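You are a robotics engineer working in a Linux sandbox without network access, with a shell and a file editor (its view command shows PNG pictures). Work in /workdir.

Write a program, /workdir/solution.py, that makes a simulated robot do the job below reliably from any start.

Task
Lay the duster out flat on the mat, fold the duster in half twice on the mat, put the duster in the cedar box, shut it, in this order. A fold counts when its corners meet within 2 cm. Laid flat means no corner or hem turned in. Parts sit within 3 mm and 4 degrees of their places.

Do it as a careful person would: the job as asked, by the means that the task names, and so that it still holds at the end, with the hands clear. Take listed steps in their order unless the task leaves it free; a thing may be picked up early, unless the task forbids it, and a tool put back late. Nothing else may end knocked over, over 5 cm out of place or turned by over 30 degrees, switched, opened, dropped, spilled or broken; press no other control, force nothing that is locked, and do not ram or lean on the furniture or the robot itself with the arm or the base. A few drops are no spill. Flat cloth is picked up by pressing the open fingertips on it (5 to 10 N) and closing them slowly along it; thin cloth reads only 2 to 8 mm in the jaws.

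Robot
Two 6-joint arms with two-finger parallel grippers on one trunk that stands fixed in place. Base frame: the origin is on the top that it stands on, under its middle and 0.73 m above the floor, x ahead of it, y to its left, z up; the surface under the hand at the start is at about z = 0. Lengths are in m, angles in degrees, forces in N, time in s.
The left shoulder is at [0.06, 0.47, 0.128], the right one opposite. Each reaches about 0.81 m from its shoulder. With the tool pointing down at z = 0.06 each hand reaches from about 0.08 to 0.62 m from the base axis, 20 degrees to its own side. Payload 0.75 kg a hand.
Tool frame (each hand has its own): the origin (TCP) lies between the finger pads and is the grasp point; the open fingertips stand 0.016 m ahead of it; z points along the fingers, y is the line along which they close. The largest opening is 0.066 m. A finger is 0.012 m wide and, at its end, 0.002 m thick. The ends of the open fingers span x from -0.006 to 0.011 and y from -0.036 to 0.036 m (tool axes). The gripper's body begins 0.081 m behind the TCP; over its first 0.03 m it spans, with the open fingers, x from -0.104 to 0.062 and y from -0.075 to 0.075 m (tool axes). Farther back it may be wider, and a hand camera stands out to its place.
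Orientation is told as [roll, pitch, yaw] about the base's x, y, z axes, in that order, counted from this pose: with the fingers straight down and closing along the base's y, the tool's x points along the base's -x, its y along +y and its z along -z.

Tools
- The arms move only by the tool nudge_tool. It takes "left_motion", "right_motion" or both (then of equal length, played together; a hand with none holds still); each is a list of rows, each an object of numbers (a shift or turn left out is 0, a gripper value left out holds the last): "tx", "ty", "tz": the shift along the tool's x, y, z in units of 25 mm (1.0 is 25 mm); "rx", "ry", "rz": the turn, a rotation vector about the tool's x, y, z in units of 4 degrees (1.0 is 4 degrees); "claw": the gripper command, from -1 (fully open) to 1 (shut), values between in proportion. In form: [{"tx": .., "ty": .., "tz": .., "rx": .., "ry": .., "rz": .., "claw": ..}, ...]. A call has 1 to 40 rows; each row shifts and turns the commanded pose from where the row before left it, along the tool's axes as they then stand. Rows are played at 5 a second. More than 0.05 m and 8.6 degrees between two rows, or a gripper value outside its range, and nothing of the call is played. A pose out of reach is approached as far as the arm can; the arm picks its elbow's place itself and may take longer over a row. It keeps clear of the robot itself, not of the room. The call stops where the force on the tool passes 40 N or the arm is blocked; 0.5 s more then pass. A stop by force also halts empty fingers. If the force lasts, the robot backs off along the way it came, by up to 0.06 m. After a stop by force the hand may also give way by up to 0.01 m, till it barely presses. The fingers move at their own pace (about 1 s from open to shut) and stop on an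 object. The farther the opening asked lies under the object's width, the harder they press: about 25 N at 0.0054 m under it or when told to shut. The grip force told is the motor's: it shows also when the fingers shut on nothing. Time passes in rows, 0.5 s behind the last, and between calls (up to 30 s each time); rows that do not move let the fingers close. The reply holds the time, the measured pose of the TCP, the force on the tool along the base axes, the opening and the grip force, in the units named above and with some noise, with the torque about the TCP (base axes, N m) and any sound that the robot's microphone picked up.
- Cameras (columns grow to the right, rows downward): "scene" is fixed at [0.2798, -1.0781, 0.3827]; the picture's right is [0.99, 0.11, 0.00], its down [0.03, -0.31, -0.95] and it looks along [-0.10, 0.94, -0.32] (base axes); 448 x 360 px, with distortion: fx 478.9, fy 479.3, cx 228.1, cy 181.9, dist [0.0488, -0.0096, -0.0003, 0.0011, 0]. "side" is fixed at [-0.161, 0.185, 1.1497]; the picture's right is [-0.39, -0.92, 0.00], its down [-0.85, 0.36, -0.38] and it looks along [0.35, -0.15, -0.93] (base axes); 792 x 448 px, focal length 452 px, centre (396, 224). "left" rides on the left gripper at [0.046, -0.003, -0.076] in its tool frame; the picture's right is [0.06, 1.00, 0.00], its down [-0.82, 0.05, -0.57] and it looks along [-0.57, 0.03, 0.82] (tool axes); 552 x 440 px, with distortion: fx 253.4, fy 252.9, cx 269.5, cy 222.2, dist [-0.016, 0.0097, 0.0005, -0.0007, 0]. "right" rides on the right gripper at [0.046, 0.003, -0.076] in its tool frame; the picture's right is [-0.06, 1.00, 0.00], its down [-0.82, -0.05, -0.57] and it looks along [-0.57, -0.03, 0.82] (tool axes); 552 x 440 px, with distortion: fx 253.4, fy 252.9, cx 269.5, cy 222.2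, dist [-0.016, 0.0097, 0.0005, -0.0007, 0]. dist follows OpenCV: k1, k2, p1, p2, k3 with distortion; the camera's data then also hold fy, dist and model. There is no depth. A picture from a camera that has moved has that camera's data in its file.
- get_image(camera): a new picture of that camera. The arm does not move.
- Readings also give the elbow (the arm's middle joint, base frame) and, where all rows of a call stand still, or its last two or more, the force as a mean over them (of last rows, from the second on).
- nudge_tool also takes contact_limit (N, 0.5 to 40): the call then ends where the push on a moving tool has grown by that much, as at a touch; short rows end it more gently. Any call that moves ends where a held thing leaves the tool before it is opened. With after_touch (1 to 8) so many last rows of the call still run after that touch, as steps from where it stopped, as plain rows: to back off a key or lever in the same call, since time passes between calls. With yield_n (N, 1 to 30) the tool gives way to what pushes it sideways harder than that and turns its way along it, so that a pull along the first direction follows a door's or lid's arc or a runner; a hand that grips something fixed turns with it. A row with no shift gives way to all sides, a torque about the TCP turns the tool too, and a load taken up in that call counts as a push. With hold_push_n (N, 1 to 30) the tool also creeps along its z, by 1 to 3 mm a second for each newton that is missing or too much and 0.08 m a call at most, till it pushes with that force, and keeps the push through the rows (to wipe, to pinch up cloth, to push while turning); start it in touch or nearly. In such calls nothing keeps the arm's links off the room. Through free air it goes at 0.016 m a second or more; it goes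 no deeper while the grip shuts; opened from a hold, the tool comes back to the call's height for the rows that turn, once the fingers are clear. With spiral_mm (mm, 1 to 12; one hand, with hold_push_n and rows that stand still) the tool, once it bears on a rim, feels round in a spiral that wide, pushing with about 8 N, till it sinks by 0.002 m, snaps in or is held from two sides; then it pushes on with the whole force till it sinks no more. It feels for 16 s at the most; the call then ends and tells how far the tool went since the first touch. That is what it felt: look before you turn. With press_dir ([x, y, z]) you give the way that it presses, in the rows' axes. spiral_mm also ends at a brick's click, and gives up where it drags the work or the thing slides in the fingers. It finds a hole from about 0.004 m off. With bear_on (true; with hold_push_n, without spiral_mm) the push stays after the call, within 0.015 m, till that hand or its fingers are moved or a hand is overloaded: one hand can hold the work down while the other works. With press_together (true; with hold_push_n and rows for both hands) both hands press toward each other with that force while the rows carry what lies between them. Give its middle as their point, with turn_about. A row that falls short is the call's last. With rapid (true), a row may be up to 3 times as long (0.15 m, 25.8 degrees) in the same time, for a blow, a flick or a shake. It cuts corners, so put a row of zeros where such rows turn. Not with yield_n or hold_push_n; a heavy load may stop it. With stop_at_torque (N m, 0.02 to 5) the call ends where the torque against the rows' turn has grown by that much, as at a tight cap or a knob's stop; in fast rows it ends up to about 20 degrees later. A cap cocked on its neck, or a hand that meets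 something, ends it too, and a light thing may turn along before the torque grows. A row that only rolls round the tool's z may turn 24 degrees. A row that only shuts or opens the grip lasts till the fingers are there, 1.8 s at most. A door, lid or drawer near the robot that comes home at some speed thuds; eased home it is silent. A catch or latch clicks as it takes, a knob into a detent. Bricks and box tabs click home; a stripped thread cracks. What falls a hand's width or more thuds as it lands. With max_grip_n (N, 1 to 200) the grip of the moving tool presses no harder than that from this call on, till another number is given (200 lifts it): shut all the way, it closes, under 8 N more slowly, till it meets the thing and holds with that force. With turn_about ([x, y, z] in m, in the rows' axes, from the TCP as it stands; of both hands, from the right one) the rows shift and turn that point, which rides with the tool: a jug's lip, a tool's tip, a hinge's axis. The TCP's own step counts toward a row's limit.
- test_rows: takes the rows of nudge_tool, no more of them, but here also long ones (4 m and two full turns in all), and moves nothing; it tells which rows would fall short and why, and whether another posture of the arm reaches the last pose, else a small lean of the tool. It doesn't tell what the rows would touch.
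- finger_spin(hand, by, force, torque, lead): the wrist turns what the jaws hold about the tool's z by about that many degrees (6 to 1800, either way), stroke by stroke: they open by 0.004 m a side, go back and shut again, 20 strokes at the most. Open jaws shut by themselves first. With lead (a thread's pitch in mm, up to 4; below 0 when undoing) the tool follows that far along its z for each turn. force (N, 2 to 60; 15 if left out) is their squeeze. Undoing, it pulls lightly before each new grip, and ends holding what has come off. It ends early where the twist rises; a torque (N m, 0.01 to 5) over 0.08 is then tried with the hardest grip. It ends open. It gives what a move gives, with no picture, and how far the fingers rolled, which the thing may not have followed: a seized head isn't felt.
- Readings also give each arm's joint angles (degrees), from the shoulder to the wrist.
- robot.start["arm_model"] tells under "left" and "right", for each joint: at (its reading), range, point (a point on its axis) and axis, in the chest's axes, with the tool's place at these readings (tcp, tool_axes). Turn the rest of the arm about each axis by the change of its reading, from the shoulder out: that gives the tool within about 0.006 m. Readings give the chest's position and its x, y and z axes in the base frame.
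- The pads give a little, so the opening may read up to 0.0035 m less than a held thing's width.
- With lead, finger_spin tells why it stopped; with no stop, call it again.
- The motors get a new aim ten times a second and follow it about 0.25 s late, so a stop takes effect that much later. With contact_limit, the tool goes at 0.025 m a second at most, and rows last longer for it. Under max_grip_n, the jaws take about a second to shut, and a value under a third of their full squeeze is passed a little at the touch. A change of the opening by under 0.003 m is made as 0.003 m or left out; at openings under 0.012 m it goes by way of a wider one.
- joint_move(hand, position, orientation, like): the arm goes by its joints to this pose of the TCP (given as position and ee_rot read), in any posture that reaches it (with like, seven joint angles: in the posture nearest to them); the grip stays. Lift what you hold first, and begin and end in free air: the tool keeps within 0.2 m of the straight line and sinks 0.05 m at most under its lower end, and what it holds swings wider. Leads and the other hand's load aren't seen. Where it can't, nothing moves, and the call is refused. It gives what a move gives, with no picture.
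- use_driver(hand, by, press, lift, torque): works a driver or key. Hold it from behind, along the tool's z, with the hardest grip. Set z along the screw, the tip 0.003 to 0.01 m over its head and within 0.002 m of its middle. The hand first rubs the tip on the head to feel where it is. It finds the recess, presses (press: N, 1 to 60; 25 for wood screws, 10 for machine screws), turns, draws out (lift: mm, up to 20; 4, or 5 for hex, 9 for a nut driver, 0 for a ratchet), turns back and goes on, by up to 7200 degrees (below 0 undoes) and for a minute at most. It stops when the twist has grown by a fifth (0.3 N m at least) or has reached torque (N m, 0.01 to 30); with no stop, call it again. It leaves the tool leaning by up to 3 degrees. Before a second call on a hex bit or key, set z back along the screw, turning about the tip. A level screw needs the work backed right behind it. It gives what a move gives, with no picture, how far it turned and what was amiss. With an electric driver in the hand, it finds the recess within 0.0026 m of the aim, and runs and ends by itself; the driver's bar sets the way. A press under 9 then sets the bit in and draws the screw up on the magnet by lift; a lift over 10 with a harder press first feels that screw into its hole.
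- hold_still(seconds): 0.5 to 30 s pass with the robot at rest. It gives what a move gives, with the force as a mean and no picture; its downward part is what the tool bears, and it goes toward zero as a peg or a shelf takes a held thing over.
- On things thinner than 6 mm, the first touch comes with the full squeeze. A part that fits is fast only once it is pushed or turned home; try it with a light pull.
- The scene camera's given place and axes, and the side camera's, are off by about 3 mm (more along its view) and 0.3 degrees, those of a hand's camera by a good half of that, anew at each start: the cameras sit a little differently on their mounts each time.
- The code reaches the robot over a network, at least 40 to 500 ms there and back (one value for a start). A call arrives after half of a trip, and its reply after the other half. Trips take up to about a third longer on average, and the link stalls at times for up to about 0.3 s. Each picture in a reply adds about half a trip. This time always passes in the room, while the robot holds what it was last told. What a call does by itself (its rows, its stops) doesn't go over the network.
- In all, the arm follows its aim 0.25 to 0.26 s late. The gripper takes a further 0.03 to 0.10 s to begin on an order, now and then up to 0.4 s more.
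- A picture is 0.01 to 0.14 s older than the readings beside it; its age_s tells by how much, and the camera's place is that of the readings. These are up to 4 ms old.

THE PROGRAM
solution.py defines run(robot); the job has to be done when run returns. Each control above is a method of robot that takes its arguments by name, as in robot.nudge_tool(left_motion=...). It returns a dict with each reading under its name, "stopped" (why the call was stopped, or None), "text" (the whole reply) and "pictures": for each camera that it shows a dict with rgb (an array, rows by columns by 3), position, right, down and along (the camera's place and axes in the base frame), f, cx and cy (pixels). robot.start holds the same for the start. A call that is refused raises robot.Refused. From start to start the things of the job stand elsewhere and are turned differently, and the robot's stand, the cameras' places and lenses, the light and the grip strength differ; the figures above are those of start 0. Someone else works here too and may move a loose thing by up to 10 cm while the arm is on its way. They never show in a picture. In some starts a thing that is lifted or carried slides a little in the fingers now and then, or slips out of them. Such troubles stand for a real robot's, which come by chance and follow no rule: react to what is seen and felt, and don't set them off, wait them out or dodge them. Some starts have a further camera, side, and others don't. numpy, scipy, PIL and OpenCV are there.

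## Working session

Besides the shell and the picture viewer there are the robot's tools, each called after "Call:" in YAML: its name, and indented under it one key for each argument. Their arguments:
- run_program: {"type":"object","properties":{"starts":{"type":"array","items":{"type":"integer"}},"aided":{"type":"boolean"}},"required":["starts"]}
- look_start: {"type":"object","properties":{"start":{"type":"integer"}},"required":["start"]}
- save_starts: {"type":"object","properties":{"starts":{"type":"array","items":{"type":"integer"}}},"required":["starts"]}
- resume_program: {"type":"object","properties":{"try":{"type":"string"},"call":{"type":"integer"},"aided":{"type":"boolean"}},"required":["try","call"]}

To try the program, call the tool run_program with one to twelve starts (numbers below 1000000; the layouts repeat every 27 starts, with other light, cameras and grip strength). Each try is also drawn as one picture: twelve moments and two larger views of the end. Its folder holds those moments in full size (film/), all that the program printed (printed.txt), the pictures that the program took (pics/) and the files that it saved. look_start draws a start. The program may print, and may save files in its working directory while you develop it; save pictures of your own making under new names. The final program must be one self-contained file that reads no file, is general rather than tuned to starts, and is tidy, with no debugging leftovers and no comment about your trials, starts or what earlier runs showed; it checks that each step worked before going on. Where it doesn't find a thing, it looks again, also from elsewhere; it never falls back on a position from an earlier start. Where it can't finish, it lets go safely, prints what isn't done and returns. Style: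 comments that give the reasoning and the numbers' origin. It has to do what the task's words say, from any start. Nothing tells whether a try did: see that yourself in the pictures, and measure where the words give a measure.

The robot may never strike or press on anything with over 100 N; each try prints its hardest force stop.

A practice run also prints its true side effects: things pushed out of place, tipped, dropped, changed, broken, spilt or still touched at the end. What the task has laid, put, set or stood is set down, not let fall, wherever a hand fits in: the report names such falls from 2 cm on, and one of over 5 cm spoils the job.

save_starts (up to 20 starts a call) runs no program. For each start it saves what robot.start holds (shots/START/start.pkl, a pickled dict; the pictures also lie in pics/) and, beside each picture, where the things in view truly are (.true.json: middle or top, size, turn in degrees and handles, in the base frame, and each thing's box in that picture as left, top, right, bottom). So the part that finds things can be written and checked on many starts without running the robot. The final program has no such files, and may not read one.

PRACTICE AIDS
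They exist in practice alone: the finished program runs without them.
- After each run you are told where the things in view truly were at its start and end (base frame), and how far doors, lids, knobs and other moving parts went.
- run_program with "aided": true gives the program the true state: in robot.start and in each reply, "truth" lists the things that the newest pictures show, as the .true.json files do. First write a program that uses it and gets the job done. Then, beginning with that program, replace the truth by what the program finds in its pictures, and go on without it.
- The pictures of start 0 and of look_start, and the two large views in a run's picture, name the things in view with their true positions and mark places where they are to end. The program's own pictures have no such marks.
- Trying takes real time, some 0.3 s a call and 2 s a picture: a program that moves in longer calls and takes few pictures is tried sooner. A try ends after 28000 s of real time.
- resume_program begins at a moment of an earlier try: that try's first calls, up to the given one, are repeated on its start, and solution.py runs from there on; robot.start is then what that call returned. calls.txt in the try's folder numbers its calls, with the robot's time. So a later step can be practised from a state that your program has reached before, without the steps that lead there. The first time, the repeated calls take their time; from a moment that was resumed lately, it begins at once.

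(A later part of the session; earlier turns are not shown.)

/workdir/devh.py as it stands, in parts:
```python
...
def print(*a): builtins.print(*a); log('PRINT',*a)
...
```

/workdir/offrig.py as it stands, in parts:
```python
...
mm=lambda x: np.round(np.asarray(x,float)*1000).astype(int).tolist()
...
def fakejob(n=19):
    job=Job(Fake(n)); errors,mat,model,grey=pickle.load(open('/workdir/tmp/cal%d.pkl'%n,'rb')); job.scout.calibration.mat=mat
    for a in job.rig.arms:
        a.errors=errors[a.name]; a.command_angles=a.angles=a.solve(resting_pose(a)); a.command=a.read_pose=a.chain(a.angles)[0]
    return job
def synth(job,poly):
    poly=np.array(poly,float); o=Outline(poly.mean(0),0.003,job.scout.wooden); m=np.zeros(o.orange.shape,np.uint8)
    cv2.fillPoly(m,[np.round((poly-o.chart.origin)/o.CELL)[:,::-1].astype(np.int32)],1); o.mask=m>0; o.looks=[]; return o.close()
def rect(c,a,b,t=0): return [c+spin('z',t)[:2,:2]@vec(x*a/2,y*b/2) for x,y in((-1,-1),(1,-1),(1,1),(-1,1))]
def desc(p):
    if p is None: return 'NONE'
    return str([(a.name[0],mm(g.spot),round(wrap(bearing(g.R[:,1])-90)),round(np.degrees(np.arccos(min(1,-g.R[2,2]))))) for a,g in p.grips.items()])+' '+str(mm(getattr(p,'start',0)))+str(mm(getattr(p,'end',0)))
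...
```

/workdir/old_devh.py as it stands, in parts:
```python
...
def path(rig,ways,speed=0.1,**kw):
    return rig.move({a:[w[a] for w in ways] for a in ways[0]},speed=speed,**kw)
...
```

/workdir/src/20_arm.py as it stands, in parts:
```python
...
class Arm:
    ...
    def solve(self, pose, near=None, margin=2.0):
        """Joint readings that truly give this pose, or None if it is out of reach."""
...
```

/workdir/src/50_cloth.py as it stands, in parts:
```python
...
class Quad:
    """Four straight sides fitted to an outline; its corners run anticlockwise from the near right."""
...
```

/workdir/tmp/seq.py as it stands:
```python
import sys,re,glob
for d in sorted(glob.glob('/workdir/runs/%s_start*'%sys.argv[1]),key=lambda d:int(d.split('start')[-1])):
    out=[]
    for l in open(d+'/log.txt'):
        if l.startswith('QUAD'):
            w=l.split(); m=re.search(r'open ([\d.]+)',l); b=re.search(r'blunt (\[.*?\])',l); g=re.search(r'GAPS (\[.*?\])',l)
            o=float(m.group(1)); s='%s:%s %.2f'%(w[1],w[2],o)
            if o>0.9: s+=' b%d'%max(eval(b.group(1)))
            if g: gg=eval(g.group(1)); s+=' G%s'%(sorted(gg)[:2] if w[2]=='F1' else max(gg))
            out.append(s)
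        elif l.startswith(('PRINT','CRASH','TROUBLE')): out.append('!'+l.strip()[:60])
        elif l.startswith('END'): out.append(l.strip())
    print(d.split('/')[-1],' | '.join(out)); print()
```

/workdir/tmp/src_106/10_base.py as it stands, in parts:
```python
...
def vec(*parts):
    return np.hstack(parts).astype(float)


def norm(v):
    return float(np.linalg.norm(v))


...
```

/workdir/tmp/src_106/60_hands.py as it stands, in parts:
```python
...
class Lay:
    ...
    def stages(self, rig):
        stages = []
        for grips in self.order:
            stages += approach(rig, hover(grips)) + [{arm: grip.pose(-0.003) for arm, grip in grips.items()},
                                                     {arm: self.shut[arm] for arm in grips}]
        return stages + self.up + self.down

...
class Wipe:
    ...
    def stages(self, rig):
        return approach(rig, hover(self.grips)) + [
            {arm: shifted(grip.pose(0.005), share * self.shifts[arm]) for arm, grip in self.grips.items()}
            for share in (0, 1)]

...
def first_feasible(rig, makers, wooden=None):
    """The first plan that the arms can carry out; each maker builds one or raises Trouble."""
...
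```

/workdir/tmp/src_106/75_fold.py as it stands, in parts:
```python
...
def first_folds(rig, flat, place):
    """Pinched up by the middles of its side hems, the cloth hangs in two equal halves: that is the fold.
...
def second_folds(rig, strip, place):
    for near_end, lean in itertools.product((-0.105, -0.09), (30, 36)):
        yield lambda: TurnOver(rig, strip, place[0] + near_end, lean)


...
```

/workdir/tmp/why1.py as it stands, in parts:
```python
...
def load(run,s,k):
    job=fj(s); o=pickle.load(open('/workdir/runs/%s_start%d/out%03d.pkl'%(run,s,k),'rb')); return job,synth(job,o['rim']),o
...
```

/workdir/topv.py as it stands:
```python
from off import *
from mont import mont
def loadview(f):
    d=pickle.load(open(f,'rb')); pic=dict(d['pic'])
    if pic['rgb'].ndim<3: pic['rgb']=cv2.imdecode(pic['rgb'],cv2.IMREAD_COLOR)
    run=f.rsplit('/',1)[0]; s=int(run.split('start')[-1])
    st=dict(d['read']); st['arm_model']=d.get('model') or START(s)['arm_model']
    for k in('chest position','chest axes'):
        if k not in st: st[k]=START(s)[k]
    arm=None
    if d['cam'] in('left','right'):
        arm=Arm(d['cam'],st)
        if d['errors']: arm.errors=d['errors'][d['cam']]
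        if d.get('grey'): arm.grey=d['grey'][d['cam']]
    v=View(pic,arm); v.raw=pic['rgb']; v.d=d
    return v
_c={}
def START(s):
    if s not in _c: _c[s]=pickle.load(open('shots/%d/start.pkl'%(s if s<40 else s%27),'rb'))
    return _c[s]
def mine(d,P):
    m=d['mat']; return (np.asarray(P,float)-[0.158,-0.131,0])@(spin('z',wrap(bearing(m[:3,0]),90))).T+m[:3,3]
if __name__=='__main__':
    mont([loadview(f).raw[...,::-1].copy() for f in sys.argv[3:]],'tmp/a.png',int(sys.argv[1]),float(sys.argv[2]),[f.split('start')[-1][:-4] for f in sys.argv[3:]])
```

```bash
cd /workdir; diff <(sed -n '/^class Stow/,$p' tmp/src_103/75_fold.py) <(sed -n '/^class Stow/,$p' src/75_fold.py); cat tmp/st.py; python3 tmp/st.py 103 | cut -c1-330
```

```text
12c12,14
<     RUN = ((0.024, 0.012), (0.02, 0.0075), (0.013, 0.0045), (0.002, 0.004), (-0.011, 0.004), (-0.025, 0.0045))
---
>     RUN = ((0.028, 0.012), (0.025, 0.0075), (0.017, 0.0045), (0.004, 0.004), (-0.01, 0.004), (-0.024, 0.0045))
>     # It enters at this share of the way from the corner on the mat to the nip; nearer, the side sags too low.
>     SHARE = 0.54
17d18
<     OFF_MIDDLE = 0.013                      # how much nearer than the side's middle the left hand holds
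19,20c20
<     def __init__(self, rig, packet, box, skew):
<         left, right = rig.arms
---
>     def __init__(self, rig, packet, box, skew, height, least_nip):
26,33c26,36
<         self.nip, self.R = [corner + 0.012 * out, corner - 0.018 * out], beak(heading(yaw + 180 - skew), 45, -90)
<         self.before = {right: skimming(self.nip[0], self.R, self.OPENING, 0.012)}
<         # As it lifts, the right hand swings its wrist out of the left one's way.
<         self.lift = tip_pose(vec(self.nip[1] - 0.006 * out, self.LIFT), beak(heading(yaw + 165 - skew), 68, -90))
<         edge, R = packet.at(0.5, 1) - 0.012 * out, beak(-aside, 45, 90)
<         self.entry, *self.run = [skimming(edge + way * aside, R, FULL_OPENING, height) for way, height in self.RUN]
<         inward = heading(yaw + 90 + wrap(box[1] - yaw, 90))
<         held, middle = tip_of(self.run[-1])[:2], box[0] + self.OFF_MIDDLE * across(inward)
---
>         R, self.least_nip = beak(heading(yaw + 180 - skew), 45, -90), least_nip
>         self.before = {rig.right: skimming(corner + 0.012 * out, R, self.OPENING, 0.012)}
>         self.nip = [skimming(corner + way * out, R, self.OPENING, height) for way in (0.012, -0.018)]
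>         # As it lifts, the right hand swings its wrist out of the left one's way, and draws the packet 1 cm along.
>         self.lift = tip_pose(vec(corner - 0.024 * out, self.LIFT), beak(heading(yaw + 165 - skew), 68, -90))
>         self.foot, self.outward = packet.at(0, 1) + 0.01 * out, aside - ahead
>         edge, R = self.foot + self.SHARE * (tip_of(self.lift)[:2] - self.foot), beak(-aside, 45, 90)
>         self.lookout = {rig.left: skimming(edge + 0.036 * aside - 0.012 * ahead, R, FULL_OPENING, 0.025)}
>         self.run = [skimming(edge + way * aside, R, FULL_OPENING, height) for way, height in self.RUN]
>         inward, held = heading(yaw + 90 + wrap(box[1] - yaw, 90)), tip_of(self.run[-1])[:2]
>         middle = box[0] + 0.005 * across(inward)    # the hold lies that far beyond the middle of the side
40c43
<         return (approach(rig, self.before) + [{right: self.lift}] + approach(rig, {left: self.entry})
---
>         return (approach(rig, self.before) + [{right: self.lift}] + approach(rig, self.lookout)
43a47,63
>     def bite(self, rig):
>         """The left hand goes under the lifted side and shuts."""
>         arm = rig.left
>         come_to(rig, self.lookout, FULL_OPENING)
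>         shift = corner_shift(rig.look(arm), self.foot, self.outward)
>         if shift is None:
>             return
>         # Each step puts right what friction made the last one miss.
>         goals = [pose[:3, 3] + vec((1 - self.SHARE) * shift, 0) for pose in self.run]
>         if not any(rig.move({arm: shifted(arm.aim, goal - arm.pose[:3, 3])}, speed=0.04) for goal in goals):
>             for _ in range(3):
>                 if not rig.play({arm: [(None, now) for now in vec(np.linspace(arm.width, 0, 8)[1:], 0, 0)]}):
>                     break
>         # All four layers read 3 mm or more, and the upper half alone 2.4 mm.
>         if not 0.0027 < arm.width < 0.012:
>             draw_out(rig, [arm])
> 
45c65
<         left, right = rig.arms
---
>         right = rig.right
47,48c67,68
<         # Lower than 3 mm the fingertip sticks on the mat; the packet's corner is 10 mm high and more.
<         if (scoop(rig, right, *(skimming(place, self.R, self.OPENING, 0.004) for place in self.nip))
---
>         # The pads give 1 mm under a squeeze of 30 N.
>         if (scoop(rig, right, *self.nip) and right.width + right.squeeze / 30000 > self.least_nip
51,60c71
<             come_to(rig, {left: self.entry}, FULL_OPENING)
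<             # Each step puts right what friction made the last one miss.
<             if not any(rig.move({left: shifted(left.aim, pose[:3, 3] - left.pose[:3, 3])}, speed=0.04)
<                        for pose in self.run):
<                 for _ in range(3):
<                     if not rig.play({left: [(None, now) for now in vec(np.linspace(left.width, 0, 8)[1:], 0, 0)]}):
<                         break
<             # All four layers read 3 mm or more, and the upper half alone 2.4 mm.
<             if not 0.0027 < left.width < 0.012:
<                 draw_out(rig, [left])
---
>             self.bite(rig)
62c73
<         return holding([left])
---
>         return holding([rig.left])
77c88,93
< def stows(rig, packet, box):
---
> # The attempts at the nip, as (the fingertip's height, the least thickness that will do).  A nip under
> # 3.8 mm has only the upper half, so the next goes lower; under 3 mm the fingertip may stick on the mat.
> NIPS = ((0.004, 0.0038), (0.003, 0.0038), (0.003, 0.003), (0.004, 0.0))
> 
> 
> def stows(rig, packet, box, nip):
79c95
<         yield lambda: Stow(rig, packet, box, skew)
---
>         yield lambda: Stow(rig, packet, box, skew, *nip)
import sys,re,glob
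for run in sys.argv[1:]:
  for d in sorted(glob.glob('/workdir/runs/%s_start*'%run),key=lambda d:int(d.split('start')[-1])):
    try: L=open(d+'/log.txt').read().split('\n')
    except: continue
    for i,l in enumerate(L):
        if l.startswith('ACT nip'):
            out=[]
            for k in range(i+1,min(i+16,len(L))):
                m=re.match(r' #\d+ t[\d.]+ l (\d+) (\[.*?\]) (\[.*?\]) F (\[.*?\]) w ([\d.]+)',L[k])
                if m: p=eval(m.group(2)); out.append('%d,%d,%.1f%s'%(p[0]*1000,p[1]*1000,p[2]*1000,'!' if 'STOP' in L[k] else ''))
                if L[k].startswith('ACT bite'): out.append(L[k][9:80]); break
            q=[x for x in L[k:k+25] if x.startswith('QUAD')]
            print(run,d.split('start')[-1],l[8:],' '.join(out),'=>',re.search(r'GAPS (\[.*?\])',q[0]).group(1) if q and 'GAPS' in q[0] else '')
103 84 True 0.009 175,-12,54.9 174,-8,47.0 174,-8,38.4 175,-17,38.6 176,-32,39.5 177,-46,41.0 176,-62,43.1 175,-63,43.1 True 0.0031 [163, -74, 28] [14, 4, 12, 22, 17, 14] t1006 #584 => [14, 2, 5, 14, 14, 5]
103 86 True 0.0035 167,-34,54.6 169,-33,46.9 166,-34,41.8 169,-45,41.3 168,-55,41.2 169,-69,40.6 169,-82,39.6 168,-83,39.2 True 0.003 [170, -95, 26] [3, 6, 5, 8, 5, 8] t394 #212 => [4, 10, 9, 9, 7, 11]
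103 87 True 0.0027 154,-15,48.1 156,-14,42.9 157,-22,40.1 157,-30,38.8 159,-40,38.9 161,-54,38.9 161,-68,38.7 161,-69,39.0 True 0.0031 [160, -77, 27] [8, 22, 17, 16, 26, 9] t303 #199 => [6, 22, 15, 16, 25, 10]
103 88 True 0.0034 149,-39,45.8 150,-40,44.3 151,-41,39.8 154,-52,40.8 155,-63,39.0 155,-75,39.5 156,-91,39.4 155,-92,40.3 True 0.0031 [160, -103, 28] [5, 11, 6, 5, 9, 8] t414 #224 => [4, 12, 9, 4, 9, 8]
103 90 True 0.0036 146,-30,42.1 144,-30,39.8 144,-35,34.3 146,-42,33.9 148,-54,33.1 149,-65,31.5 151,-77,30.8 150,-78,31.2 True 0.0032 [159, -92, 27] [7, 2, 13, 13, 7, 12] t413 #251 => [9, 4, 16, 12, 9, 12]
103 91 True 0.0043 128,-38,47.0 137,-34,44.8 139,-42,47.5 140,-48,42.7 142,-59,41.5 145,-72,41.9 147,-87,42.2 147,-88,42.9 True 0.0053 [153, -97, 28] [9, 6, 12, 13, 4, 8] t902 #542 => [6, 2, 15, 16, 7, 13]
103 93 True 0.0048 140,-23,49.9 141,-21,42.4 141,-21,34.1 143,-30,33.8 145,-42,34.8 143,-54,32.4 146,-69,34.5 145,-71,34.6 True 0.0034 [153, -89, 28] [5, 8, 14, 9, 11, 7] t844 #492 => [8, 11, 19, 12, 15, 9]
103 94 True 0.0064 147,-35,45.7 150,-36,44.3 149,-41,39.5 148,-50,38.4 151,-60,39.0 150,-71,37.1 150,-88,37.6 150,-89,37.8 True 0.0032 [152, -106, 27] [13, 8, 13, 17, 5, 8] t395 #230 => [11, 10, 12, 12, 4, 3]
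103 95 True 0.0066 161,-24,43.4 159,-22,39.1 160,-31,40.0 158,-38,37.8 160,-49,36.1 161,-62,35.8 161,-75,35.4 160,-76,35.8 True 0.0043 [166, -90, 28] [8, 27, 20, 9, 20, 14] t735 #429 => [6, 30, 16, 26, 34, 24]
```

```bash
cd /workdir; for r in 104_start87 105_start87 106_start87; do echo == $r; grep -E "^(QUAD|ACT|PRINT)" runs/$r/log.txt | sed -E 's/diag.*GAPS/GAPS/' | cut -c1-260; done; awk '/STEP stow/{f=1} f' runs/107_start94/log.txt | cut -c1-170 | sed -n 28,75p
```

```text
== 104_start87
QUAD 1 F2 t266 #5 open 0.27 mid [168, -88] sides [141, 138, 135, 137] GAPS [8, 15, 12, 19, 16, 14] [[104, -160, 3], [111, -157, 1], [116, -165, 13], [122, -166, 3]]
ACT nip True 0.0078
ACT bite True 0.0029 [159, -77, 25] [8, 16, 12, 20, 18, 15] t304 #42
== 105_start87
QUAD 1 F2 t265 #5 open 0.27 mid [168, -88] sides [141, 137, 135, 138] GAPS [8, 15, 12, 19, 16, 14] [[104, -160, 3], [111, -157, 1], [116, -165, 13], [122, -166, 3]]
ACT nip True 0.0083
ACT bite True 0.0046 [160, -75, 20] [9, 14, 15, 18, 16, 13] t306 #36
== 106_start87
QUAD 1 F2 t266 #5 open 0.27 mid [168, -87] sides [141, 137, 135, 138] GAPS [8, 15, 12, 19, 16, 14] [[104, -160, 3], [111, -157, 1], [116, -165, 13], [122, -166, 3]]
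ACT nip True 0.0081
ACT shift [7, 7] target [102, -20] tip [214, -33, 57] [[109, -145, 3], [116, -144, 1], [119, -148, 14], [126, -152, 4]]
ACT bite True 0.0031 [171, -71, 28] [8, 16, 12, 19, 17, 14] t311 #38
QUAD 2 box t328 #46 open 0.24 mid [292, 218] sides [133, 139, 127, 129] GAPS [5, 17, 14, 14, 17, 12] [[233, 141, 20], [237, 144, 18], [244, 142, 33], [247, 138, 20]]
 #275 t467.4 l 8 [0.2941, 0.2023, 0.1828] [-0.2, 26.6, -88.8] F [-7.3, 9.5, -4.1] w 0.0659 0.1   
 #275 t467.4 r 8 [0.2606, -0.263, 0.2129] [4.5, -0.4, 52.6] F [7.2, 6.7, 3.7] w 0.0659 0.1   
 #276 look 47 left 
FOUND box [292.9 199. ] [-0.4487] (array([293.2, 199.7,  35. ]), -90.0, 0) t467 #276
 #277 t470.8 l 8 [0.2708, 0.2797, 0.213] [0.7, 2.5, -49.7] F [7.4, -7.5, 4.2] w 0.0659 0.0   
PLAN Stow tried 1 tests 1 cpu 0.1 
 #279 t473.9 r 10 [0.225, -0.0283, 0.0451] [47.8, -3.6, 76.0] F [1.9, 2.5, 3.4] w 0.04 0.0   
 #280 t475.1 r 2 [0.2267, -0.0211, 0.0469] [48.6, -4.4, 75.3] F [-8.1, -10.8, 2.2] w 0.04 0.1   
 #281 t476.4 r 3 [0.2271, -0.0203, 0.042] [48.8, -4.0, 75.3] F [-7.2, -11.3, 3.4] w 0.04 0.1   
 #282 t478.2 r 6 [0.217, -0.0386, 0.0403] [48.3, -4.2, 74.5] F [11.4, 11.1, 1.3] w 0.0394 0.0   
 #283 t479.5 r 3 [0.2134, -0.0421, 0.0401] [48.2, -4.1, 74.1] F [13.1, 11.9, 3.0] w 0.0397 0.0   
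 #284 t482.0 r 9 [0.2103, -0.0447, 0.0334] [48.3, -3.6, 75.7] F [-8.17, -9.12, 3.61] w 0.0038 21.2   
ACT nip True 0.0038
 #285 t483.9 r 6 [0.2231, -0.0602, 0.0572] [70.5, -2.7, 59.3] F [9.1, 8.5, -7.0] w 0.0035 20.6   
 #286 t485.0 r 2 [0.2247, -0.0559, 0.0727] [71.6, -3.7, 58.3] F [-0.6, 1.1, -8.5] w 0.0035 21.6   
 #287 t488.3 l 13 [0.138, -0.0109, 0.0575] [-44.1, 0.7, 0.6] F [1.5, -0.6, 2.1] w 0.0659 0.2   
 #288 t489.4 l 2 [0.1379, -0.0125, 0.0535] [-44.1, 2.0, 2.0] F [-1.2, 9.1, 3.1] w 0.0659 0.2   
 #289 look 48 left 
ACT shift [-11, -10] target [92, -31] tip [203, -58, 55] [[101, -163, 9], [96, -177, 1], [96, -178, 3], [98, -163, 4]]
 #290 t491.2 l 4 [0.1451, -0.0299, 0.0473] [-44.2, 1.8, 2.1] F [-3.5, 8.1, 2.0] w 0.0659 0.1   
 #291 t492.7 l 3 [0.1457, -0.0322, 0.0429] [-44.1, 1.9, 2.0] F [-2.4, 8.3, 4.7] w 0.0659 0.1   
 #292 t494.0 l 3 [0.1472, -0.0393, 0.0388] [-44.1, 2.0, 2.1] F [-1.4, 8.5, 4.6] w 0.0659 0.1   
 #293 t495.5 l 4 [0.1466, -0.0524, 0.0381] [-44.0, 1.9, 2.4] F [-1.5, 9.7, 3.9] w 0.0659 0.1   
 #294 t497.0 l 4 [0.1489, -0.0667, 0.0377] [-43.9, 1.5, 2.7] F [-3.3, 8.9, 2.6] w 0.0659 0.1   
 #295 t498.4 l 4 [0.1476, -0.0797, 0.0381] [-44.0, 1.5, 2.7] F [-2.3, 10.4, 2.1] w 0.0659 0.1   
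 #296 t503.0 l 9 [0.1462, -0.081, 0.0375] [-43.5, 1.7, 2.9] F [-2.0, 7.4, 2.52] w 0.0032 20.9   
 #297 t504.6 r 4 [0.2265, -0.0544, 0.0781] [71.6, -4.5, 58.2] F [5.06, 4.91, -4.48] w 0.0205 0.1   
 #298 t506.5 r 6 [0.2661, -0.0778, 0.0959] [71.7, -4.6, 58.1] F [-1.7, -1.5, -4.4] w 0.0205 0.1   
 #299 look 49 left bite
ACT bite True 0.0032 [147, -98, 27] [17, 2, 14, 8, 16, 13] t506 #299
 #300 t509.7 r 11 [0.2623, -0.2637, 0.2122] [4.7, -0.5, 52.5] F [7.8, 7.5, 3.7] w 0.0659 0.2   
 #301 t516.6 l 31 [0.2864, 0.2347, 0.0502] [-34.5, 1.4, -0.9] F [1.7, -1.1, 4.4] w 0.0032 20.9   
 #302 t518.3 l 4 [0.2848, 0.2305, 0.0499] [-34.1, 2.0, -0.2] F [-6.4, 2.5, -1.2] w 0.0202 0.1   
 #303 t520.8 l 9 [0.285, 0.2865, 0.128] [-34.1, 2.5, -0.6] F [1.0, -2.3, -6.4] w 0.0202 0.0   
 #305 t524.8 l 16 [0.295, 0.2015, 0.1815] [-0.2, 26.6, -88.7] F [-6.6, 10.3, -4.6] w 0.0659 0.0   
 #306 look 50 left 
FOUND box [293.1 199.4] [-0.4122] (array([293.2, 199.7,  35. ]), -90.0, 0) t525 #306
QUAD 13 box t525 #306 open 0.27 mid [300, 209] sides [130, 136, 142, 149] diag [195, 198] blunt [4, 1, 1, 18] tip [109, 105, 87, 107] stray 15 true sides [22, 2, 20, 9] d
PRINT 525 s: starting over, as the duster came unfolded in the box.
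CRASH Traceback (most recent call last):
  File "solution.py", line 2367, in run
    try: main()
         ~~~~^^
  File "solution.py", line 2363, in main
    def main(): _run(SPY)
                ~~~~^^^^^
  File "solution.py", line 2238, in run
    job.fold_into_box()
```

```bash
cd /workdir; cat > tmp/rs.py <<'E'
import sys,re,glob,pickle,numpy as np
F=[]
for d in sorted(glob.glob('/workdir/runs/*_start*')):
    if int(d.split('/')[-1][:3])<60: continue
    fs=sorted(glob.glob(d+'/out*.pkl')); O=[pickle.load(open(f,'rb')) for f in fs]
    for i,o in enumerate(O[:-1]):
        t=o['tag'].split('-')[0]; n=O[i+1]['tag'].split('-')[0]
        if t in('F1','F2','box') and n in('corner','ends','hem','fetch','flip') and o.get('truth') is not None:
            s=[]
            for k in range(i,len(O)-1):
                p,q=O[k],O[k+1]; mk=np.array(p.get('marks',[[9,9]]))
                dist=[int(1000*np.linalg.norm(p['truth'][:,:2]-m,axis=1).min()) for m in mk]
                s.append('%s%s>%.2f'%(q['tag'],dist,q['open']))
                if q['open']>0.85: break
            print(d.split('/')[-1],i+1,t,'%.2f'%o['open'],' '.join(s)); F.append(fs[i])
E
python3 tmp/rs.py
```

```text
060_start25 12 F1 0.53 corner[41]>0.53
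060_start26 7 F1 0.53 corner[41]>0.59 ends[45, 43]>0.51 corner[44]>0.29 ends[23, 42]>0.36 corner[44]>0.37 corner[39]>0.46
060_start27 9 F1 0.53 corner[39]>0.47 ends[34, 44]>0.56 hem[31, 8]>0.59 hem[27, 37]>0.97
060_start28 11 box 0.33 fetch[27]>0.40 corner[45]>0.43 ends[38, 43]>0.38 corner[43]>0.37
060_start32 9 box 0.32 fetch[43]>0.42 corner[37]>0.38 ends[41, 46]>0.50 hem[26, 19]>0.82 hem[29, 27]>0.98
091_start49 9 F2 0.27 corner[96]>0.29 ends-m[37, 32]>0.30 ends[38, 50]>0.28 corner[42]>0.24 ends[50, 42]>0.32 corner[41]>0.32 ends[46, 43]>0.32 corner[42]>0.39 ends[37, 41]>0.40 corner[41]>0.41
091_start51 9 box 0.24 fetch[37]>0.36 corner[39]>0.43 ends[68, 42]>0.45 corner[45]>0.45 ends-m[30, 41]>0.44 ends[30, 41]>0.43 corner[12]>0.44 ends[57, 41]>0.48 hem[33, 34]>0.85 hem[61, 29]>0.83 hem[28, 36]>0.76
091_start57 10 F2 0.31 corner[93]>0.23 ends[79, 16]>0.28 corner[46]>0.37 ends[39, 41]>0.49 hem-m[23, 31]>0.48 hem[27, 6]>0.56 hem[44, 43]>0.95
091_start58 12 box 0.25 corner[86]>0.40 corner[46]>0.47 ends[31, 41]>0.51 hem[22, 10]>0.88
091_start59 9 box 0.24 fetch[43]>0.29 corner[40]>0.40 ends[29, 42]>0.32 corner[8]>0.39 ends[71, 16]>0.49 corner[43]>0.49 ends[38, 44]>0.53 hem[23, 31]>0.85 hem[31, 29]>1.01
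103_start85 16 F2 0.27 corner[98]>0.37 corner-m[46]>0.38 ends[44, 42]>0.37
103_start89 9 F1 0.53 ends[105, 68]>0.37 corner[36]>0.40 ends[32, 42]>0.37 corner[48]>0.34 ends[36, 44]>0.38 hem-x[39, 13]>0.28 corner[25]>0.30 ends[22, 15]>0.33 corner[11]>0.33
103_start91 22 box 0.24 fetch[47]>0.39
103_start92 20 F2 0.27 corner[95]>0.44 ends-m[66, 27]>0.51
103_start95 15 F1 0.94 hem[33, 32]>1.03
103_start95 20 box 0.18 fetch[39]>0.34 corner[35]>0.48 ends[57, 42]>0.45 corner[26]>0.39
```

```bash
cd /workdir; f() { for k in $(seq $2 $3); do printf "runs/$1/out%03d.pkl " $k; done; }; python3 outv.py 9 0.5 $(f 091_start51 9 17) $(f 091_start59 9 17) $(f 091_start49 9 17) $(f 103_start89 9 17) $(f 091_start57 9 17) $(f 060_start26 5 13)  $(f 103_start95 20 24) $(f 091_start58 12 15)
```

```text
(no output)
```

View /workdir/tmp/a.png

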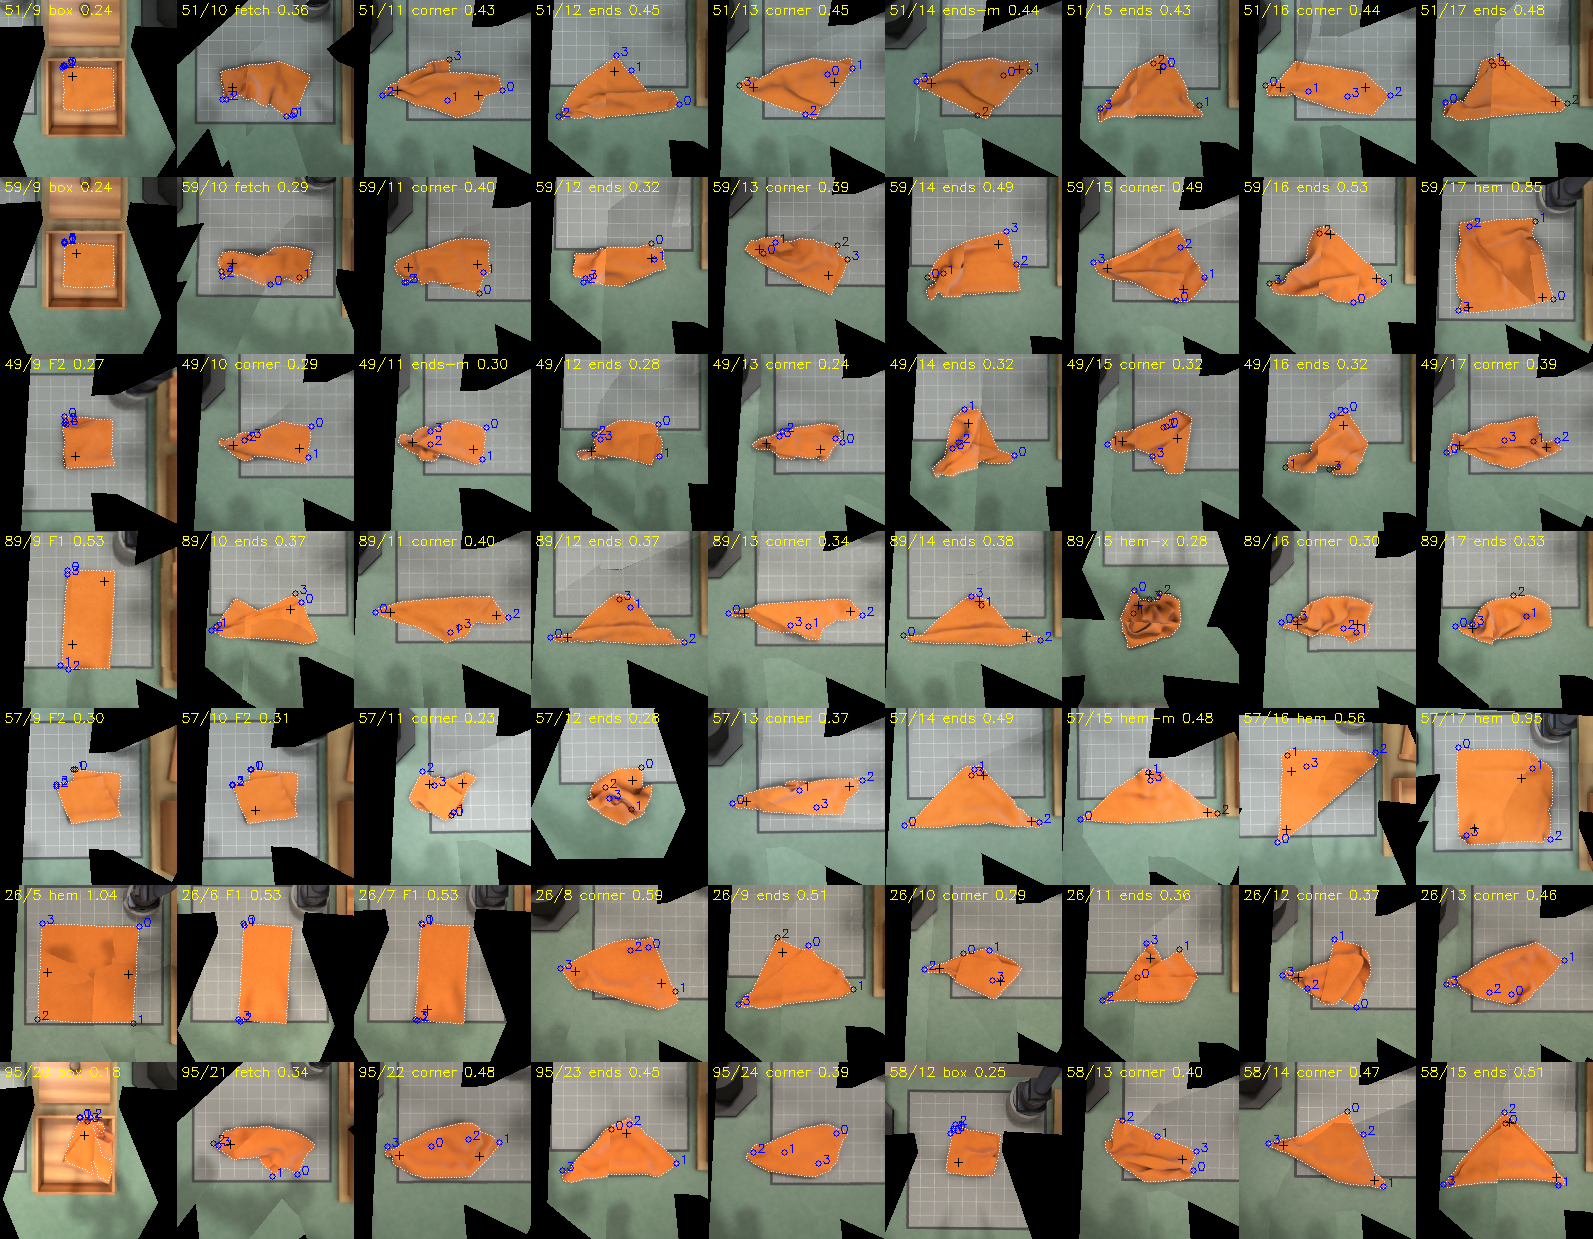

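```bash
cd /workdir; cat > tmp/cl.py <<'E'
import sys,re,glob,pickle,numpy as np
R=[]
for d in sorted(glob.glob('/workdir/runs/*_start*')):
    if int(d.split('/')[-1][:3])<60: continue
    fs=sorted(glob.glob(d+'/out*.pkl')); O=[pickle.load(open(f,'rb')) for f in fs]
    for i,o in enumerate(O[:-1]):
        if o['tag'] in('corner','fetch') and o.get('truth') is not None:
            r=o['rim']; g=np.linalg.norm(r[:,None]-r,axis=2); L=g.max(); e=r[list(np.unravel_index(g.argmax(),g.shape))]; e=e[np.argsort(e[:,1])]
            c=o['truth'][:,:2]; dh=np.sort(np.linalg.norm(c-e[0],axis=1))[:2]; dt=np.sort(np.linalg.norm(c-e[1],axis=1))[:2]
            nxt=[q for q in O[i+1:] if not q['tag'].endswith('-m')][:3]
            R.append((int(L*1000),'%.2f'%o['open'],'held',(dh*1000).astype(int).tolist(),'trail',(dt*1000).astype(int).tolist(),' '.join('%s %.2f'%(q['tag'],q['open']) for q in nxt),fs[i].split('runs/')[1][:-4]))
for r in sorted(R): print(*r)
E
python3 tmp/cl.py > tmp/cl.txt; wc -l tmp/cl.txt; head -75 tmp/cl.txt; awk '{b=int($1/10)*10; n[b]++; if ($0 ~ /ends [0-9.]+ hem (0.[89]|1\.)/ && $0 ~ /\] ends/) s[b]++} END{for(k in n) print k,n[k],s[k]+0}' tmp/cl.txt | sort -n
```

```text
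171 tmp/cl.txt
171 0.18 held [74, 111] trail [6, 55] corner 0.23 corner 0.24 corner 0.36 095_start70/out006
194 0.23 held [4, 33] trail [59, 105] corner 0.24 corner 0.36 ends 0.37 095_start70/out007
194 0.24 held [52, 102] trail [4, 21] corner 0.36 ends 0.37 corner 0.36 095_start70/out008
196 0.23 held [81, 84] trail [116, 117] ends 0.28 corner 0.37 ends 0.49 091_start57/out011
218 0.24 held [52, 125] trail [77, 93] corner 0.29 corner 0.33 ends 0.45 091_start48/out010
234 0.29 held [4, 54] trail [29, 64] corner 0.29 ends 0.32 corner 0.33 060_start35/out006
244 0.38 held [49, 58] trail [123, 131] corner 0.26 corner 0.27 ends 0.40 091_start55/out006
246 0.32 held [3, 126] trail [75, 84] ends 0.32 corner 0.39 ends 0.40 091_start49/out015
246 0.37 held [4, 76] trail [121, 129] corner 0.46 060_start26/out012
249 0.27 held [86, 95] trail [12, 58] ends 0.40 corner 0.35 ends 0.46 091_start55/out008
250 0.28 held [5, 50] trail [4, 91] ends 0.18 corner 0.43 ends 0.30 084_start41/out006
251 0.24 held [80, 93] trail [18, 22] ends 0.32 corner 0.32 ends 0.32 091_start49/out013
251 0.36 held [58, 143] trail [18, 108] corner 0.37 ends 0.50 corner 0.38 084_start40/out010
254 0.26 held [2, 42] trail [54, 101] corner 0.27 ends 0.40 corner 0.35 091_start55/out007
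256 0.36 held [5, 13] trail [123, 134] corner 0.43 ends 0.45 corner 0.45 091_start51/out010
257 0.25 held [27, 154] trail [32, 72] ends 0.49 hem 0.61 hem 0.94 060_start33/out002
258 0.30 held [14, 40] trail [89, 104] ends 0.33 corner 0.33 103_start89/out016
265 0.29 held [70, 87] trail [2, 84] ends 0.28 corner 0.24 ends 0.32 091_start49/out010
267 0.29 held [89, 120] trail [29, 99] corner 0.33 ends 0.45 091_start48/out011
269 0.29 held [24, 40] trail [79, 148] corner 0.40 ends 0.32 corner 0.39 091_start59/out010
269 0.40 held [16, 127] trail [15, 69] corner 0.47 ends 0.51 hem 0.88 091_start58/out013
269 0.45 held [80, 173] trail [3, 51] ends 0.48 corner 0.36 corner 0.37 084_start40/out008
273 0.29 held [2, 116] trail [89, 105] ends 0.36 corner 0.37 corner 0.46 060_start26/out010
277 0.40 held [53, 55] trail [85, 144] ends 0.32 corner 0.39 ends 0.49 091_start59/out011
278 0.34 held [6, 13] trail [97, 148] corner 0.48 ends 0.45 corner 0.39 103_start95/out021
279 0.44 held [63, 95] trail [2, 173]  103_start92/out021
289 0.41 held [23, 92] trail [35, 82] ends 0.52 corner 0.58 ends 0.51 084_start46/out005
293 0.39 held [54, 87] trail [4, 51] ends 0.49 corner 0.49 ends 0.53 091_start59/out013
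295 0.30 held [53, 148] trail [5, 111] ends 0.52 hem 1.01 hem 1.01 095_start60/out014
295 0.37 held [70, 108] trail [5, 80] ends 0.37 103_start85/out017
296 0.33 held [14, 39] trail [111, 127] corner 0.24 corner 0.29 corner 0.33 091_start48/out007
298 0.37 held [5, 210] trail [44, 98] ends 0.50 corner 0.38 ends 0.53 084_start40/out011
300 0.33 held [42, 123] trail [28, 117] ends 0.45 091_start48/out013
302 0.38 held [3, 170] trail [75, 142] ends 0.35 corner 0.41 ends 0.57 060_start28/out002
305 0.31 held [3, 126] trail [4, 150] ends 0.36 hem 0.47 corner 0.57 095_start60/out006
305 0.37 held [3, 208] trail [1, 123] ends 0.65 hem 0.99 hem 1.02 097_start77/out002
306 0.41 held [41, 121] trail [5, 121] ends 0.48 hem 0.93 hem 0.92 060_start30/out002
308 0.33 held [13, 219] trail [17, 106] ends 0.53 corner 0.50 ends 0.51 084_start41/out002
310 0.28 held [5, 195] trail [27, 85] ends 0.59 hem 0.77 hem 1.01 091_start49/out002
311 0.38 held [8, 163] trail [5, 159] ends 0.53 hem 1.00 hem 1.00 084_start40/out013
312 0.39 held [7, 214] trail [4, 117] ends 0.48 hem 0.78 060_start29/out008
315 0.31 held [5, 248] trail [2, 70] ends 0.68 corner 0.37 ends 0.49 084_start41/out012
315 0.38 held [7, 248] trail [4, 59] ends 0.49 corner 0.54 ends 0.56 097_start76/out002
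316 0.42 held [8, 97] trail [29, 212] corner 0.38 ends 0.50 hem 0.82 060_start32/out010
317 0.57 held [50, 127] trail [3, 121] corner 0.30 ends 0.52 hem 1.01 095_start60/out011
318 0.30 held [15, 133] trail [11, 102] ends 0.39 hem 0.66 hem 0.64 103_start93/out002
319 0.37 held [6, 203] trail [5, 141] ends 0.38 corner 0.37 ends 0.38 060_start25/out002
319 0.39 held [6, 162] trail [21, 80] ends 0.40 corner 0.41 091_start49/out017
321 0.35 held [10, 152] trail [5, 169] ends 0.45 hem 0.71 ends 0.47 107_start90/out002
321 0.45 held [2, 161] trail [13, 169] ends 0.54 hem 0.79 hem-x 0.76 084_start36/out002
323 0.42 held [25, 134] trail [1, 125] ends 0.54 hem 0.82 hem 0.97 095_start68/out005
323 0.45 held [2, 218] trail [4, 171] ends 0.48 corner 0.49 ends 0.52 060_start31/out004
323 0.49 held [4, 248] trail [10, 102] ends 0.53 hem 0.85 hem 1.01 091_start59/out015
324 0.39 held [8, 123] trail [6, 164] ends 0.35 corner 0.40 ends 0.56 084_start39/out002
325 0.37 held [3, 175] trail [20, 121] ends 0.42 corner 0.38 corner 0.26 091_start55/out002
325 0.48 held [21, 133] trail [0, 88] ends 0.45 corner 0.39 103_start95/out022
327 0.45 held [2, 204] trail [3, 77] ends 0.43 corner 0.44 ends 0.48 091_start51/out013
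330 0.35 held [4, 140] trail [4, 137] ends 0.43 hem 1.02 hem 1.02 097_start82/out002
330 0.42 held [42, 197] trail [4, 100] ends 0.47 hem 0.62 hem 1.01 095_start65/out002
330 0.43 held [45, 171] trail [5, 163] ends 0.52 hem 0.59 hem 0.91 103_start84/out002
330 0.55 held [58, 177] trail [3, 117] ends 0.54 hem 0.57 hem 0.80 103_start93/out007
331 0.29 held [25, 121] trail [4, 154] ends 0.32 corner 0.33 ends 0.51 060_start35/out007
333 0.33 held [5, 184] trail [3, 131] ends 0.51 060_start35/out009
333 0.44 held [12, 155] trail [23, 204] ends 0.46 corner 0.39 084_start38/out013
334 0.33 held [5, 234] trail [2, 118] ends 0.31 corner 0.31 ends 0.68 084_start41/out010
334 0.34 held [6, 163] trail [4, 173] ends 0.43 hem 0.51 ends 0.52 103_start91/out007
334 0.35 held [5, 177] trail [9, 165] ends 0.56 hem 1.01 brush 1.01 091_start58/out002
334 0.36 held [22, 191] trail [1, 76] ends 0.46 hem 0.98 brush 0.98 095_start66/out002
335 0.35 held [4, 109] trail [11, 158] ends 0.46 hem 0.70 hem 0.72 091_start55/out010
336 0.38 held [9, 240] trail [1, 95] ends 0.44 hem 0.99 hem 0.97 095_start67/out002
336 0.43 held [5, 181] trail [13, 160] ends 0.45 corner 0.45 ends 0.43 091_start51/out011
337 0.32 held [6, 194] trail [1, 79] ends 0.33 corner 0.39 ends 0.37 103_start95/out002
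337 0.51 held [9, 148] trail [5, 156] ends 0.53 hem 0.90 hem 1.03 091_start57/out002
338 0.43 held [4, 214] trail [2, 140] ends 0.30 corner 0.33 ends 0.31 084_start41/out008
339 0.36 held [7, 188] trail [5, 135] ends 0.48 corner 0.45 ends 0.48 084_start40/out004
170 1 0
190 3 0
210 1 0
230 1 0
240 4 0
250 7 0
260 5 0
270 4 0
280 1 0
290 5 1
300 6 2
310 10 1
320 9 2
330 20 5
340 18 10
350 27 13
360 25 11
370 24 13
```

```bash
cd /workdir; for d in runs/103_start* runs/107_start*; do awk -v d=$d '/^PLAN/{for(i=1;i<=NF;i++) if($i=="cpu"){c+=$(i+1); if($(i+1)>5) s=s" "$(i+1)"("$4","$6")"}} /^END/{print d,$2,"cpu",c,s}' $d/log.txt; done; python3 tmp/seq.py 103 | cut -c1-700
```

```text
runs/103_start84 t1070 cpu 26.3 
runs/103_start85 t936 cpu 11.5 
runs/103_start86 t468 cpu 2 
runs/103_start87 t362 cpu 2.1 
runs/103_start88 t485 cpu 2.1 
runs/103_start89 t941 cpu 28  19.9(42,0)
runs/103_start90 t473 cpu 5.7 
runs/103_start91 t969 cpu 32.8  17.8(42,0)
runs/103_start92 t968 cpu 17.1 
runs/103_start93 t912 cpu 53.3  17.8(42,12) 14.7(33,6)
runs/103_start94 t460 cpu 4.9 
runs/103_start95 t947 cpu 61.1  21.8(72,0) 23.9(42,0)
runs/107_start74 t366 cpu 37.4  23.3(33,6) 6.8(21,3)
runs/107_start77 t407 cpu 3.1 
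runs/107_start78 t387 cpu 27.1  22.4(42,0)
runs/107_start79 t405 cpu 6.1 
runs/107_start80 t487 cpu 4.7 
runs/107_start81 t376 cpu 6.5 
runs/107_start83 t391 cpu 5.6 
runs/107_start86 t417 cpu 104.2  53.6(72,63) 14.3(21,9) 10.8(33,12) 18.2(42,0)
runs/107_start87 t280 cpu 2.9 
runs/107_start88 t367 cpu 3.3 
runs/107_start90 t412 cpu 27.5  17.5(30,3)
runs/107_start94 t525 cpu 4.5 
103_start84 1:start 0.37 | 2:corner 0.43 | 3:ends 0.52 | 4:hem 0.59 | 5:hem-m 0.58 | 6:hem 0.91 b24 | 7:hem 0.96 b19 | 8:iron 0.95 b41 | 9:iron 0.96 b32 | 10:hem 0.97 b10 | 11:hem 1.00 b22 | 12:iron 1.01 b18 | 13:iron 1.02 b21 | 14:flip 0.85 | 15:hem 1.01 b13 | 16:iron 1.02 b14 | 17:flip 0.79 | 18:hem 1.03 b6 | 19:slide 1.03 b4 | 20:slide 1.03 b4 | 21:F1 0.53 G[8, 22] | 22:F2 0.27 G23 | 23:box 0.26 G14 | !PRINT Done: the duster is folded twice and lies in the shut  | END t1070 #620

103_start85 1:start 0.36 | 2:corner 0.53 | 3:ends 0.55 | 4:hem 0.50 | 5:ends 0.42 | 6:hem 0.78 | 7:hem 0.98 b14 | 8:iron 0.98 b15 | 9:hem 0.98 b8 | 10:iron 0.99 b14 | 11:flip 0.84 | 12:hem 1.02 b6 | 13:hem 1.02 b7 | 14:F1 0.53 G[8, 13] | 15:F2 0.27 G28 | !PRINT Starting over: the fold's corners do not meet. | 16:F2 0.27 G28 | 17:corner 0.37 | 18:corner-m 0.38 | 19:ends 0.37 | !CRASH Traceback (most recent call last): | END t936 #463

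103_start86 1:start 0.29 | 2:corner 0.41 | 3:ends 0.48 | 4:hem 1.02 b5 | 5:hem 1.02 b3 | 6:F1 0.52 G[6, 12] | 7:F2 0.26 G15 | 8:box 0.26 G11 | !PRINT Done: the duster is folded twice and lies in the shut  | END t468 #249

103_start87 1:start 0.37 | 2:corner 0.52 | 3:ends 0.58 | 4:hem 1.01 b3 | 5:hem 1.02 b3 | 6:F1 0.53 G[10, 13] | 7:F2 0.27 G19 | 8:box 0.26 G25 | !PRINT Done: the duster is folded twice and lies in the shut  | END t362 #234

103_start88 1:start 0.32 | 2:corner 0.40 | 3:ends 0.55 | 4:hem 1.03 b4 | 5:hem 1.04 b3 | 6:F1 0.53 G[8, 13] | 7:F2 0.27 G11 | 8:box 0.22 G12 | !PRINT Done: the duster is folded twice and lies in the shut  | END t485 #259

103_start89 1:start 0.27 | 2:corner 0.39 | 3:ends 0.49 | 4:hem-x 0.51 | 5:ends 0.50 | 6:hem 1.00 b7 | 7:hem 1.02 b4 | 8:F1 0.53 G[9, 24] | !PRINT Starting over: the fold's corners do not meet. | 9:F1 0.53 G[9, 24] | 10:ends 0.37 | 11:corner 0.40 | 12:ends 0.37 | 13:corner 0.34 | 14:ends 0.38 | 15:hem-x 0.28 | 16:corner 0.30 | 17:ends 0.33 | 18:corner 0.33 | !CRASH Traceback (most recent call last): | END t941 #423

103_start90 1:start 0.35 | 2:corner 0.43 | 3:ends 0.54 | 4:hem-m 0.54 | 5:hem 0.90 | 6:hem 1.04 b3 | 7:hem 1.04 b4 | 8:F1 0.52 G[5, 11] | 9:F2 0.26 G18 | 10:box 0.25 G16 | !PRINT Done: the duster is folded twice and lies in the shut  | END t473 #287

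103_start91 1:start 0.36 | 2:corner 0.38 | 3:ends 0.32 | 4:corner 0.36 | 5:ends 0.33 | 6:hem-x 0.31 | 7:corner 0.34 | 8:ends 0.43 | 9:hem 0.51 | 10:hem-m 0.51 | 11:ends 0.52 | 12:hem 1.01 b21 | 13:iron 1.02 b7 | 14:iron 1.01 b10 | 15:flip 0.86 | 16:hem 1.03 b8 | 17:slide 1.03 b6 | 18:slide 1.03 b4 | 19:F1 0.53 G[5, 7] | 20:F2 0.26 G10 | 21:box 0.22 G16 | !PRINT Starting over: the duster came unfolded in the box. | 22:box 0.24 G16 | 23:fetch 0.39 | !CRASH Traceback (most recent call last): | END t969 #574

103_start92 1:start 0.39 | 2:corner 0.42 | 3:ends 0.47 | 4:hem 0.42 | 5:hem-m 0.45 | 6:corner 0.47 | 7:corner 0.42 | 8:ends 0.50 | 9:hem 0.83 | 10:hem 0.83 | 11:hem 0.97 b10 | 12:hem 1.01 b7 | 13:slide 1.02 b4 | 14:slide 1.02 b5 | 15:slide 1.02 b13 | 16:iron 1.01 b4 | 17:iron 1.01 b6 | 18:F1 0.52 G[12, 17] | 19:F2 0.27 G24 | !PRINT Starting over: the fold's corners do not meet. | 20:F2 0.27 G24 | 21:corner 0.44 | 22:ends-m 0.51 | !CRASH Traceback (most recent call last): | END t968 #526

103_start93 1:start 0.34 | 2:corner 0.30 | 3:ends 0.39 | 4:hem 0.66 | 5:hem 0.64 | 6:hem 0.74 | 7:corner 0.55 | 8:ends 0.54 | 9:hem 0.57 | 10:hem 0.80 | 11:hem 0.98 b8 | 12:slide 1.02 b6 | 13:slide 1.03 b7 | 14:slide 1.02 b6 | 15:slide 1.03 b5 | 16:F1 0.52 G[8, 11] | 17:F2 0.26 G15 | 18:box 0.25 G19 | !PRINT Done: the duster is folded twice and lies in the shut  | END t912 #534

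103_start94 1:start 0.30 | 2:corner 0.54 | 3:ends 0.55 | 4:hem 0.92 b50 | 5:hem 1.03 b3 | 6:hem 1.03 b4 | 7:F1 0.52 G[5, 8] | 8:F2 0.27 G11 | 9:box 0.24 G12 | !PRINT Done: the duster is folded twice and lies in the shut  | END t460 #264

103_start95 1:start 0.33 | 2:corner 0.32 | 3:ends 0.33 | 4:corner 0.39 | 5:ends 0.37 | 6:hem 0.74 | 7:hem 0.97 b16 | 8:iron 0.97 b12 | 9:flip 0.87 | 10:hem 1.04 b5 | 11:hem 1.04 b4 | 12:slide 1.03 b4 | 13:slide 1.04 b4 | 14:F1-m 0.93 b8 | !PRINT Starting over: the fold's corners do not meet. | 15:F1-m 0.94 b8 | 16:hem 1.03 b5 | 17:hem 1.03 b4 | 18:F1 0.52 G[4, 5] | 19:F2 0.26 G14 | !PRINT Starting over: the duster is not wholly in the box. | 20:box 0.18 G34 | 21:fetch 0.34 | 22:corner 0.48 | 23:ends 0.45 | 24:corner 0.39 | !CRASH Traceback (most recent call last): | END t947 #532
```

```bash
cd /workdir; cat off.py; cat build.py; cp -r src tmp/src_107; cat > tmp/f2y.py <<'E'
import sys; sys.path.insert(0,'/workdir')
from offrig import *
for n in (77,94,87,80):
    job=fakejob(n); rig=job.rig
    q=Quad(synth(job,rect(job.place+vec(-0.008,0),0.272,0.272)))
    import inspect
    print('start',n,'place',mm(job.place))
    for dy in (0,-0.01,-0.02,-0.03):
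        p=first_feasible(rig,first_folds(rig,q,job.place+vec(0,dy)),job.scout.wooden)
        el=min(np.degrees(rig.left.solve(s[rig.left],margin=0)[2]) for s in p.up+p.down)
        lean=max(np.degrees(np.arccos(-s[rig.left][2,2])) for s in p.up+p.down)
        print('  F1 dy',dy,desc(p),'elbow %.0f lean %.0f'%(el,lean))
    for x,y,t in itertools.product((0.218,),(-0.11,-0.125,-0.14,-0.15),(0,)):
        s=Quad(synth(job,rect(vec(x,y),0.274,0.137,t)))
        p=first_feasible(rig,second_folds(rig,s,job.place),job.scout.wooden)
        if p is None: print('  F2',x,y,'NONE'); continue
        st=p.stages(rig); A=np.degrees([rig.left.solve(s[rig.left],margin=0) for s in st if rig.left in s]); 
        room=np.minimum(A-np.degrees(rig.left.limits[:,0]),np.degrees(rig.left.limits[:,1])-A).min(0)
        print('  F2',x,y,desc(p),'elbow min %.0f'%A[:,2].min(),'room',room.round())
E
python3 build.py; python3 tmp/f2y.py
```

```text
# offline access to the library
import build, pickle, glob, sys, time, warnings, json
exec(build.lib(),globals())
np.set_printoptions(precision=4,suppress=True,linewidth=180)
class FakeRobot:
    def __init__(s,start): s.start=start
import sys,glob
def lib(upto='99'): return '\n\n'.join(open(f).read() for f in sorted(glob.glob('/workdir/src/[0-9]*.py')) if f.split('/')[-1][:2]<=upto)
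if __name__=='__main__':
    s=lib(sys.argv[1] if len(sys.argv)>1 else '99')
    for f in sys.argv[2:]: s+='\n\n'+open(f).read()
    open('/workdir/solution.py','w').write(s); compile(s,'solution.py','exec')Traceback (most recent call last):
  File "/workdir/tmp/f2y.py", line 4, in <module>
    job=fakejob(n); rig=job.rig
  File "/workdir/offrig.py", line 10, in fakejob
    job=Job(Fake(n)); errors,mat,model,grey=pickle.load(open('/workdir/tmp/cal%d.pkl'%n,'rb')); job.scout.calibration.mat=mat
            ~~~~^^^
  File "/workdir/offrig.py", line 6, in __init__
    def __init__(s,n): s.start=pickle.load(open('/workdir/shots/%d/start.pkl'%n,'rb'))
                                           ~~~~^^^^^^^^^^^^^^^^^^^^^^^^^^^^^^^^^^^^^^
FileNotFoundError: [Errno 2] No such file or directory: '/workdir/shots/77/start.pkl'
```

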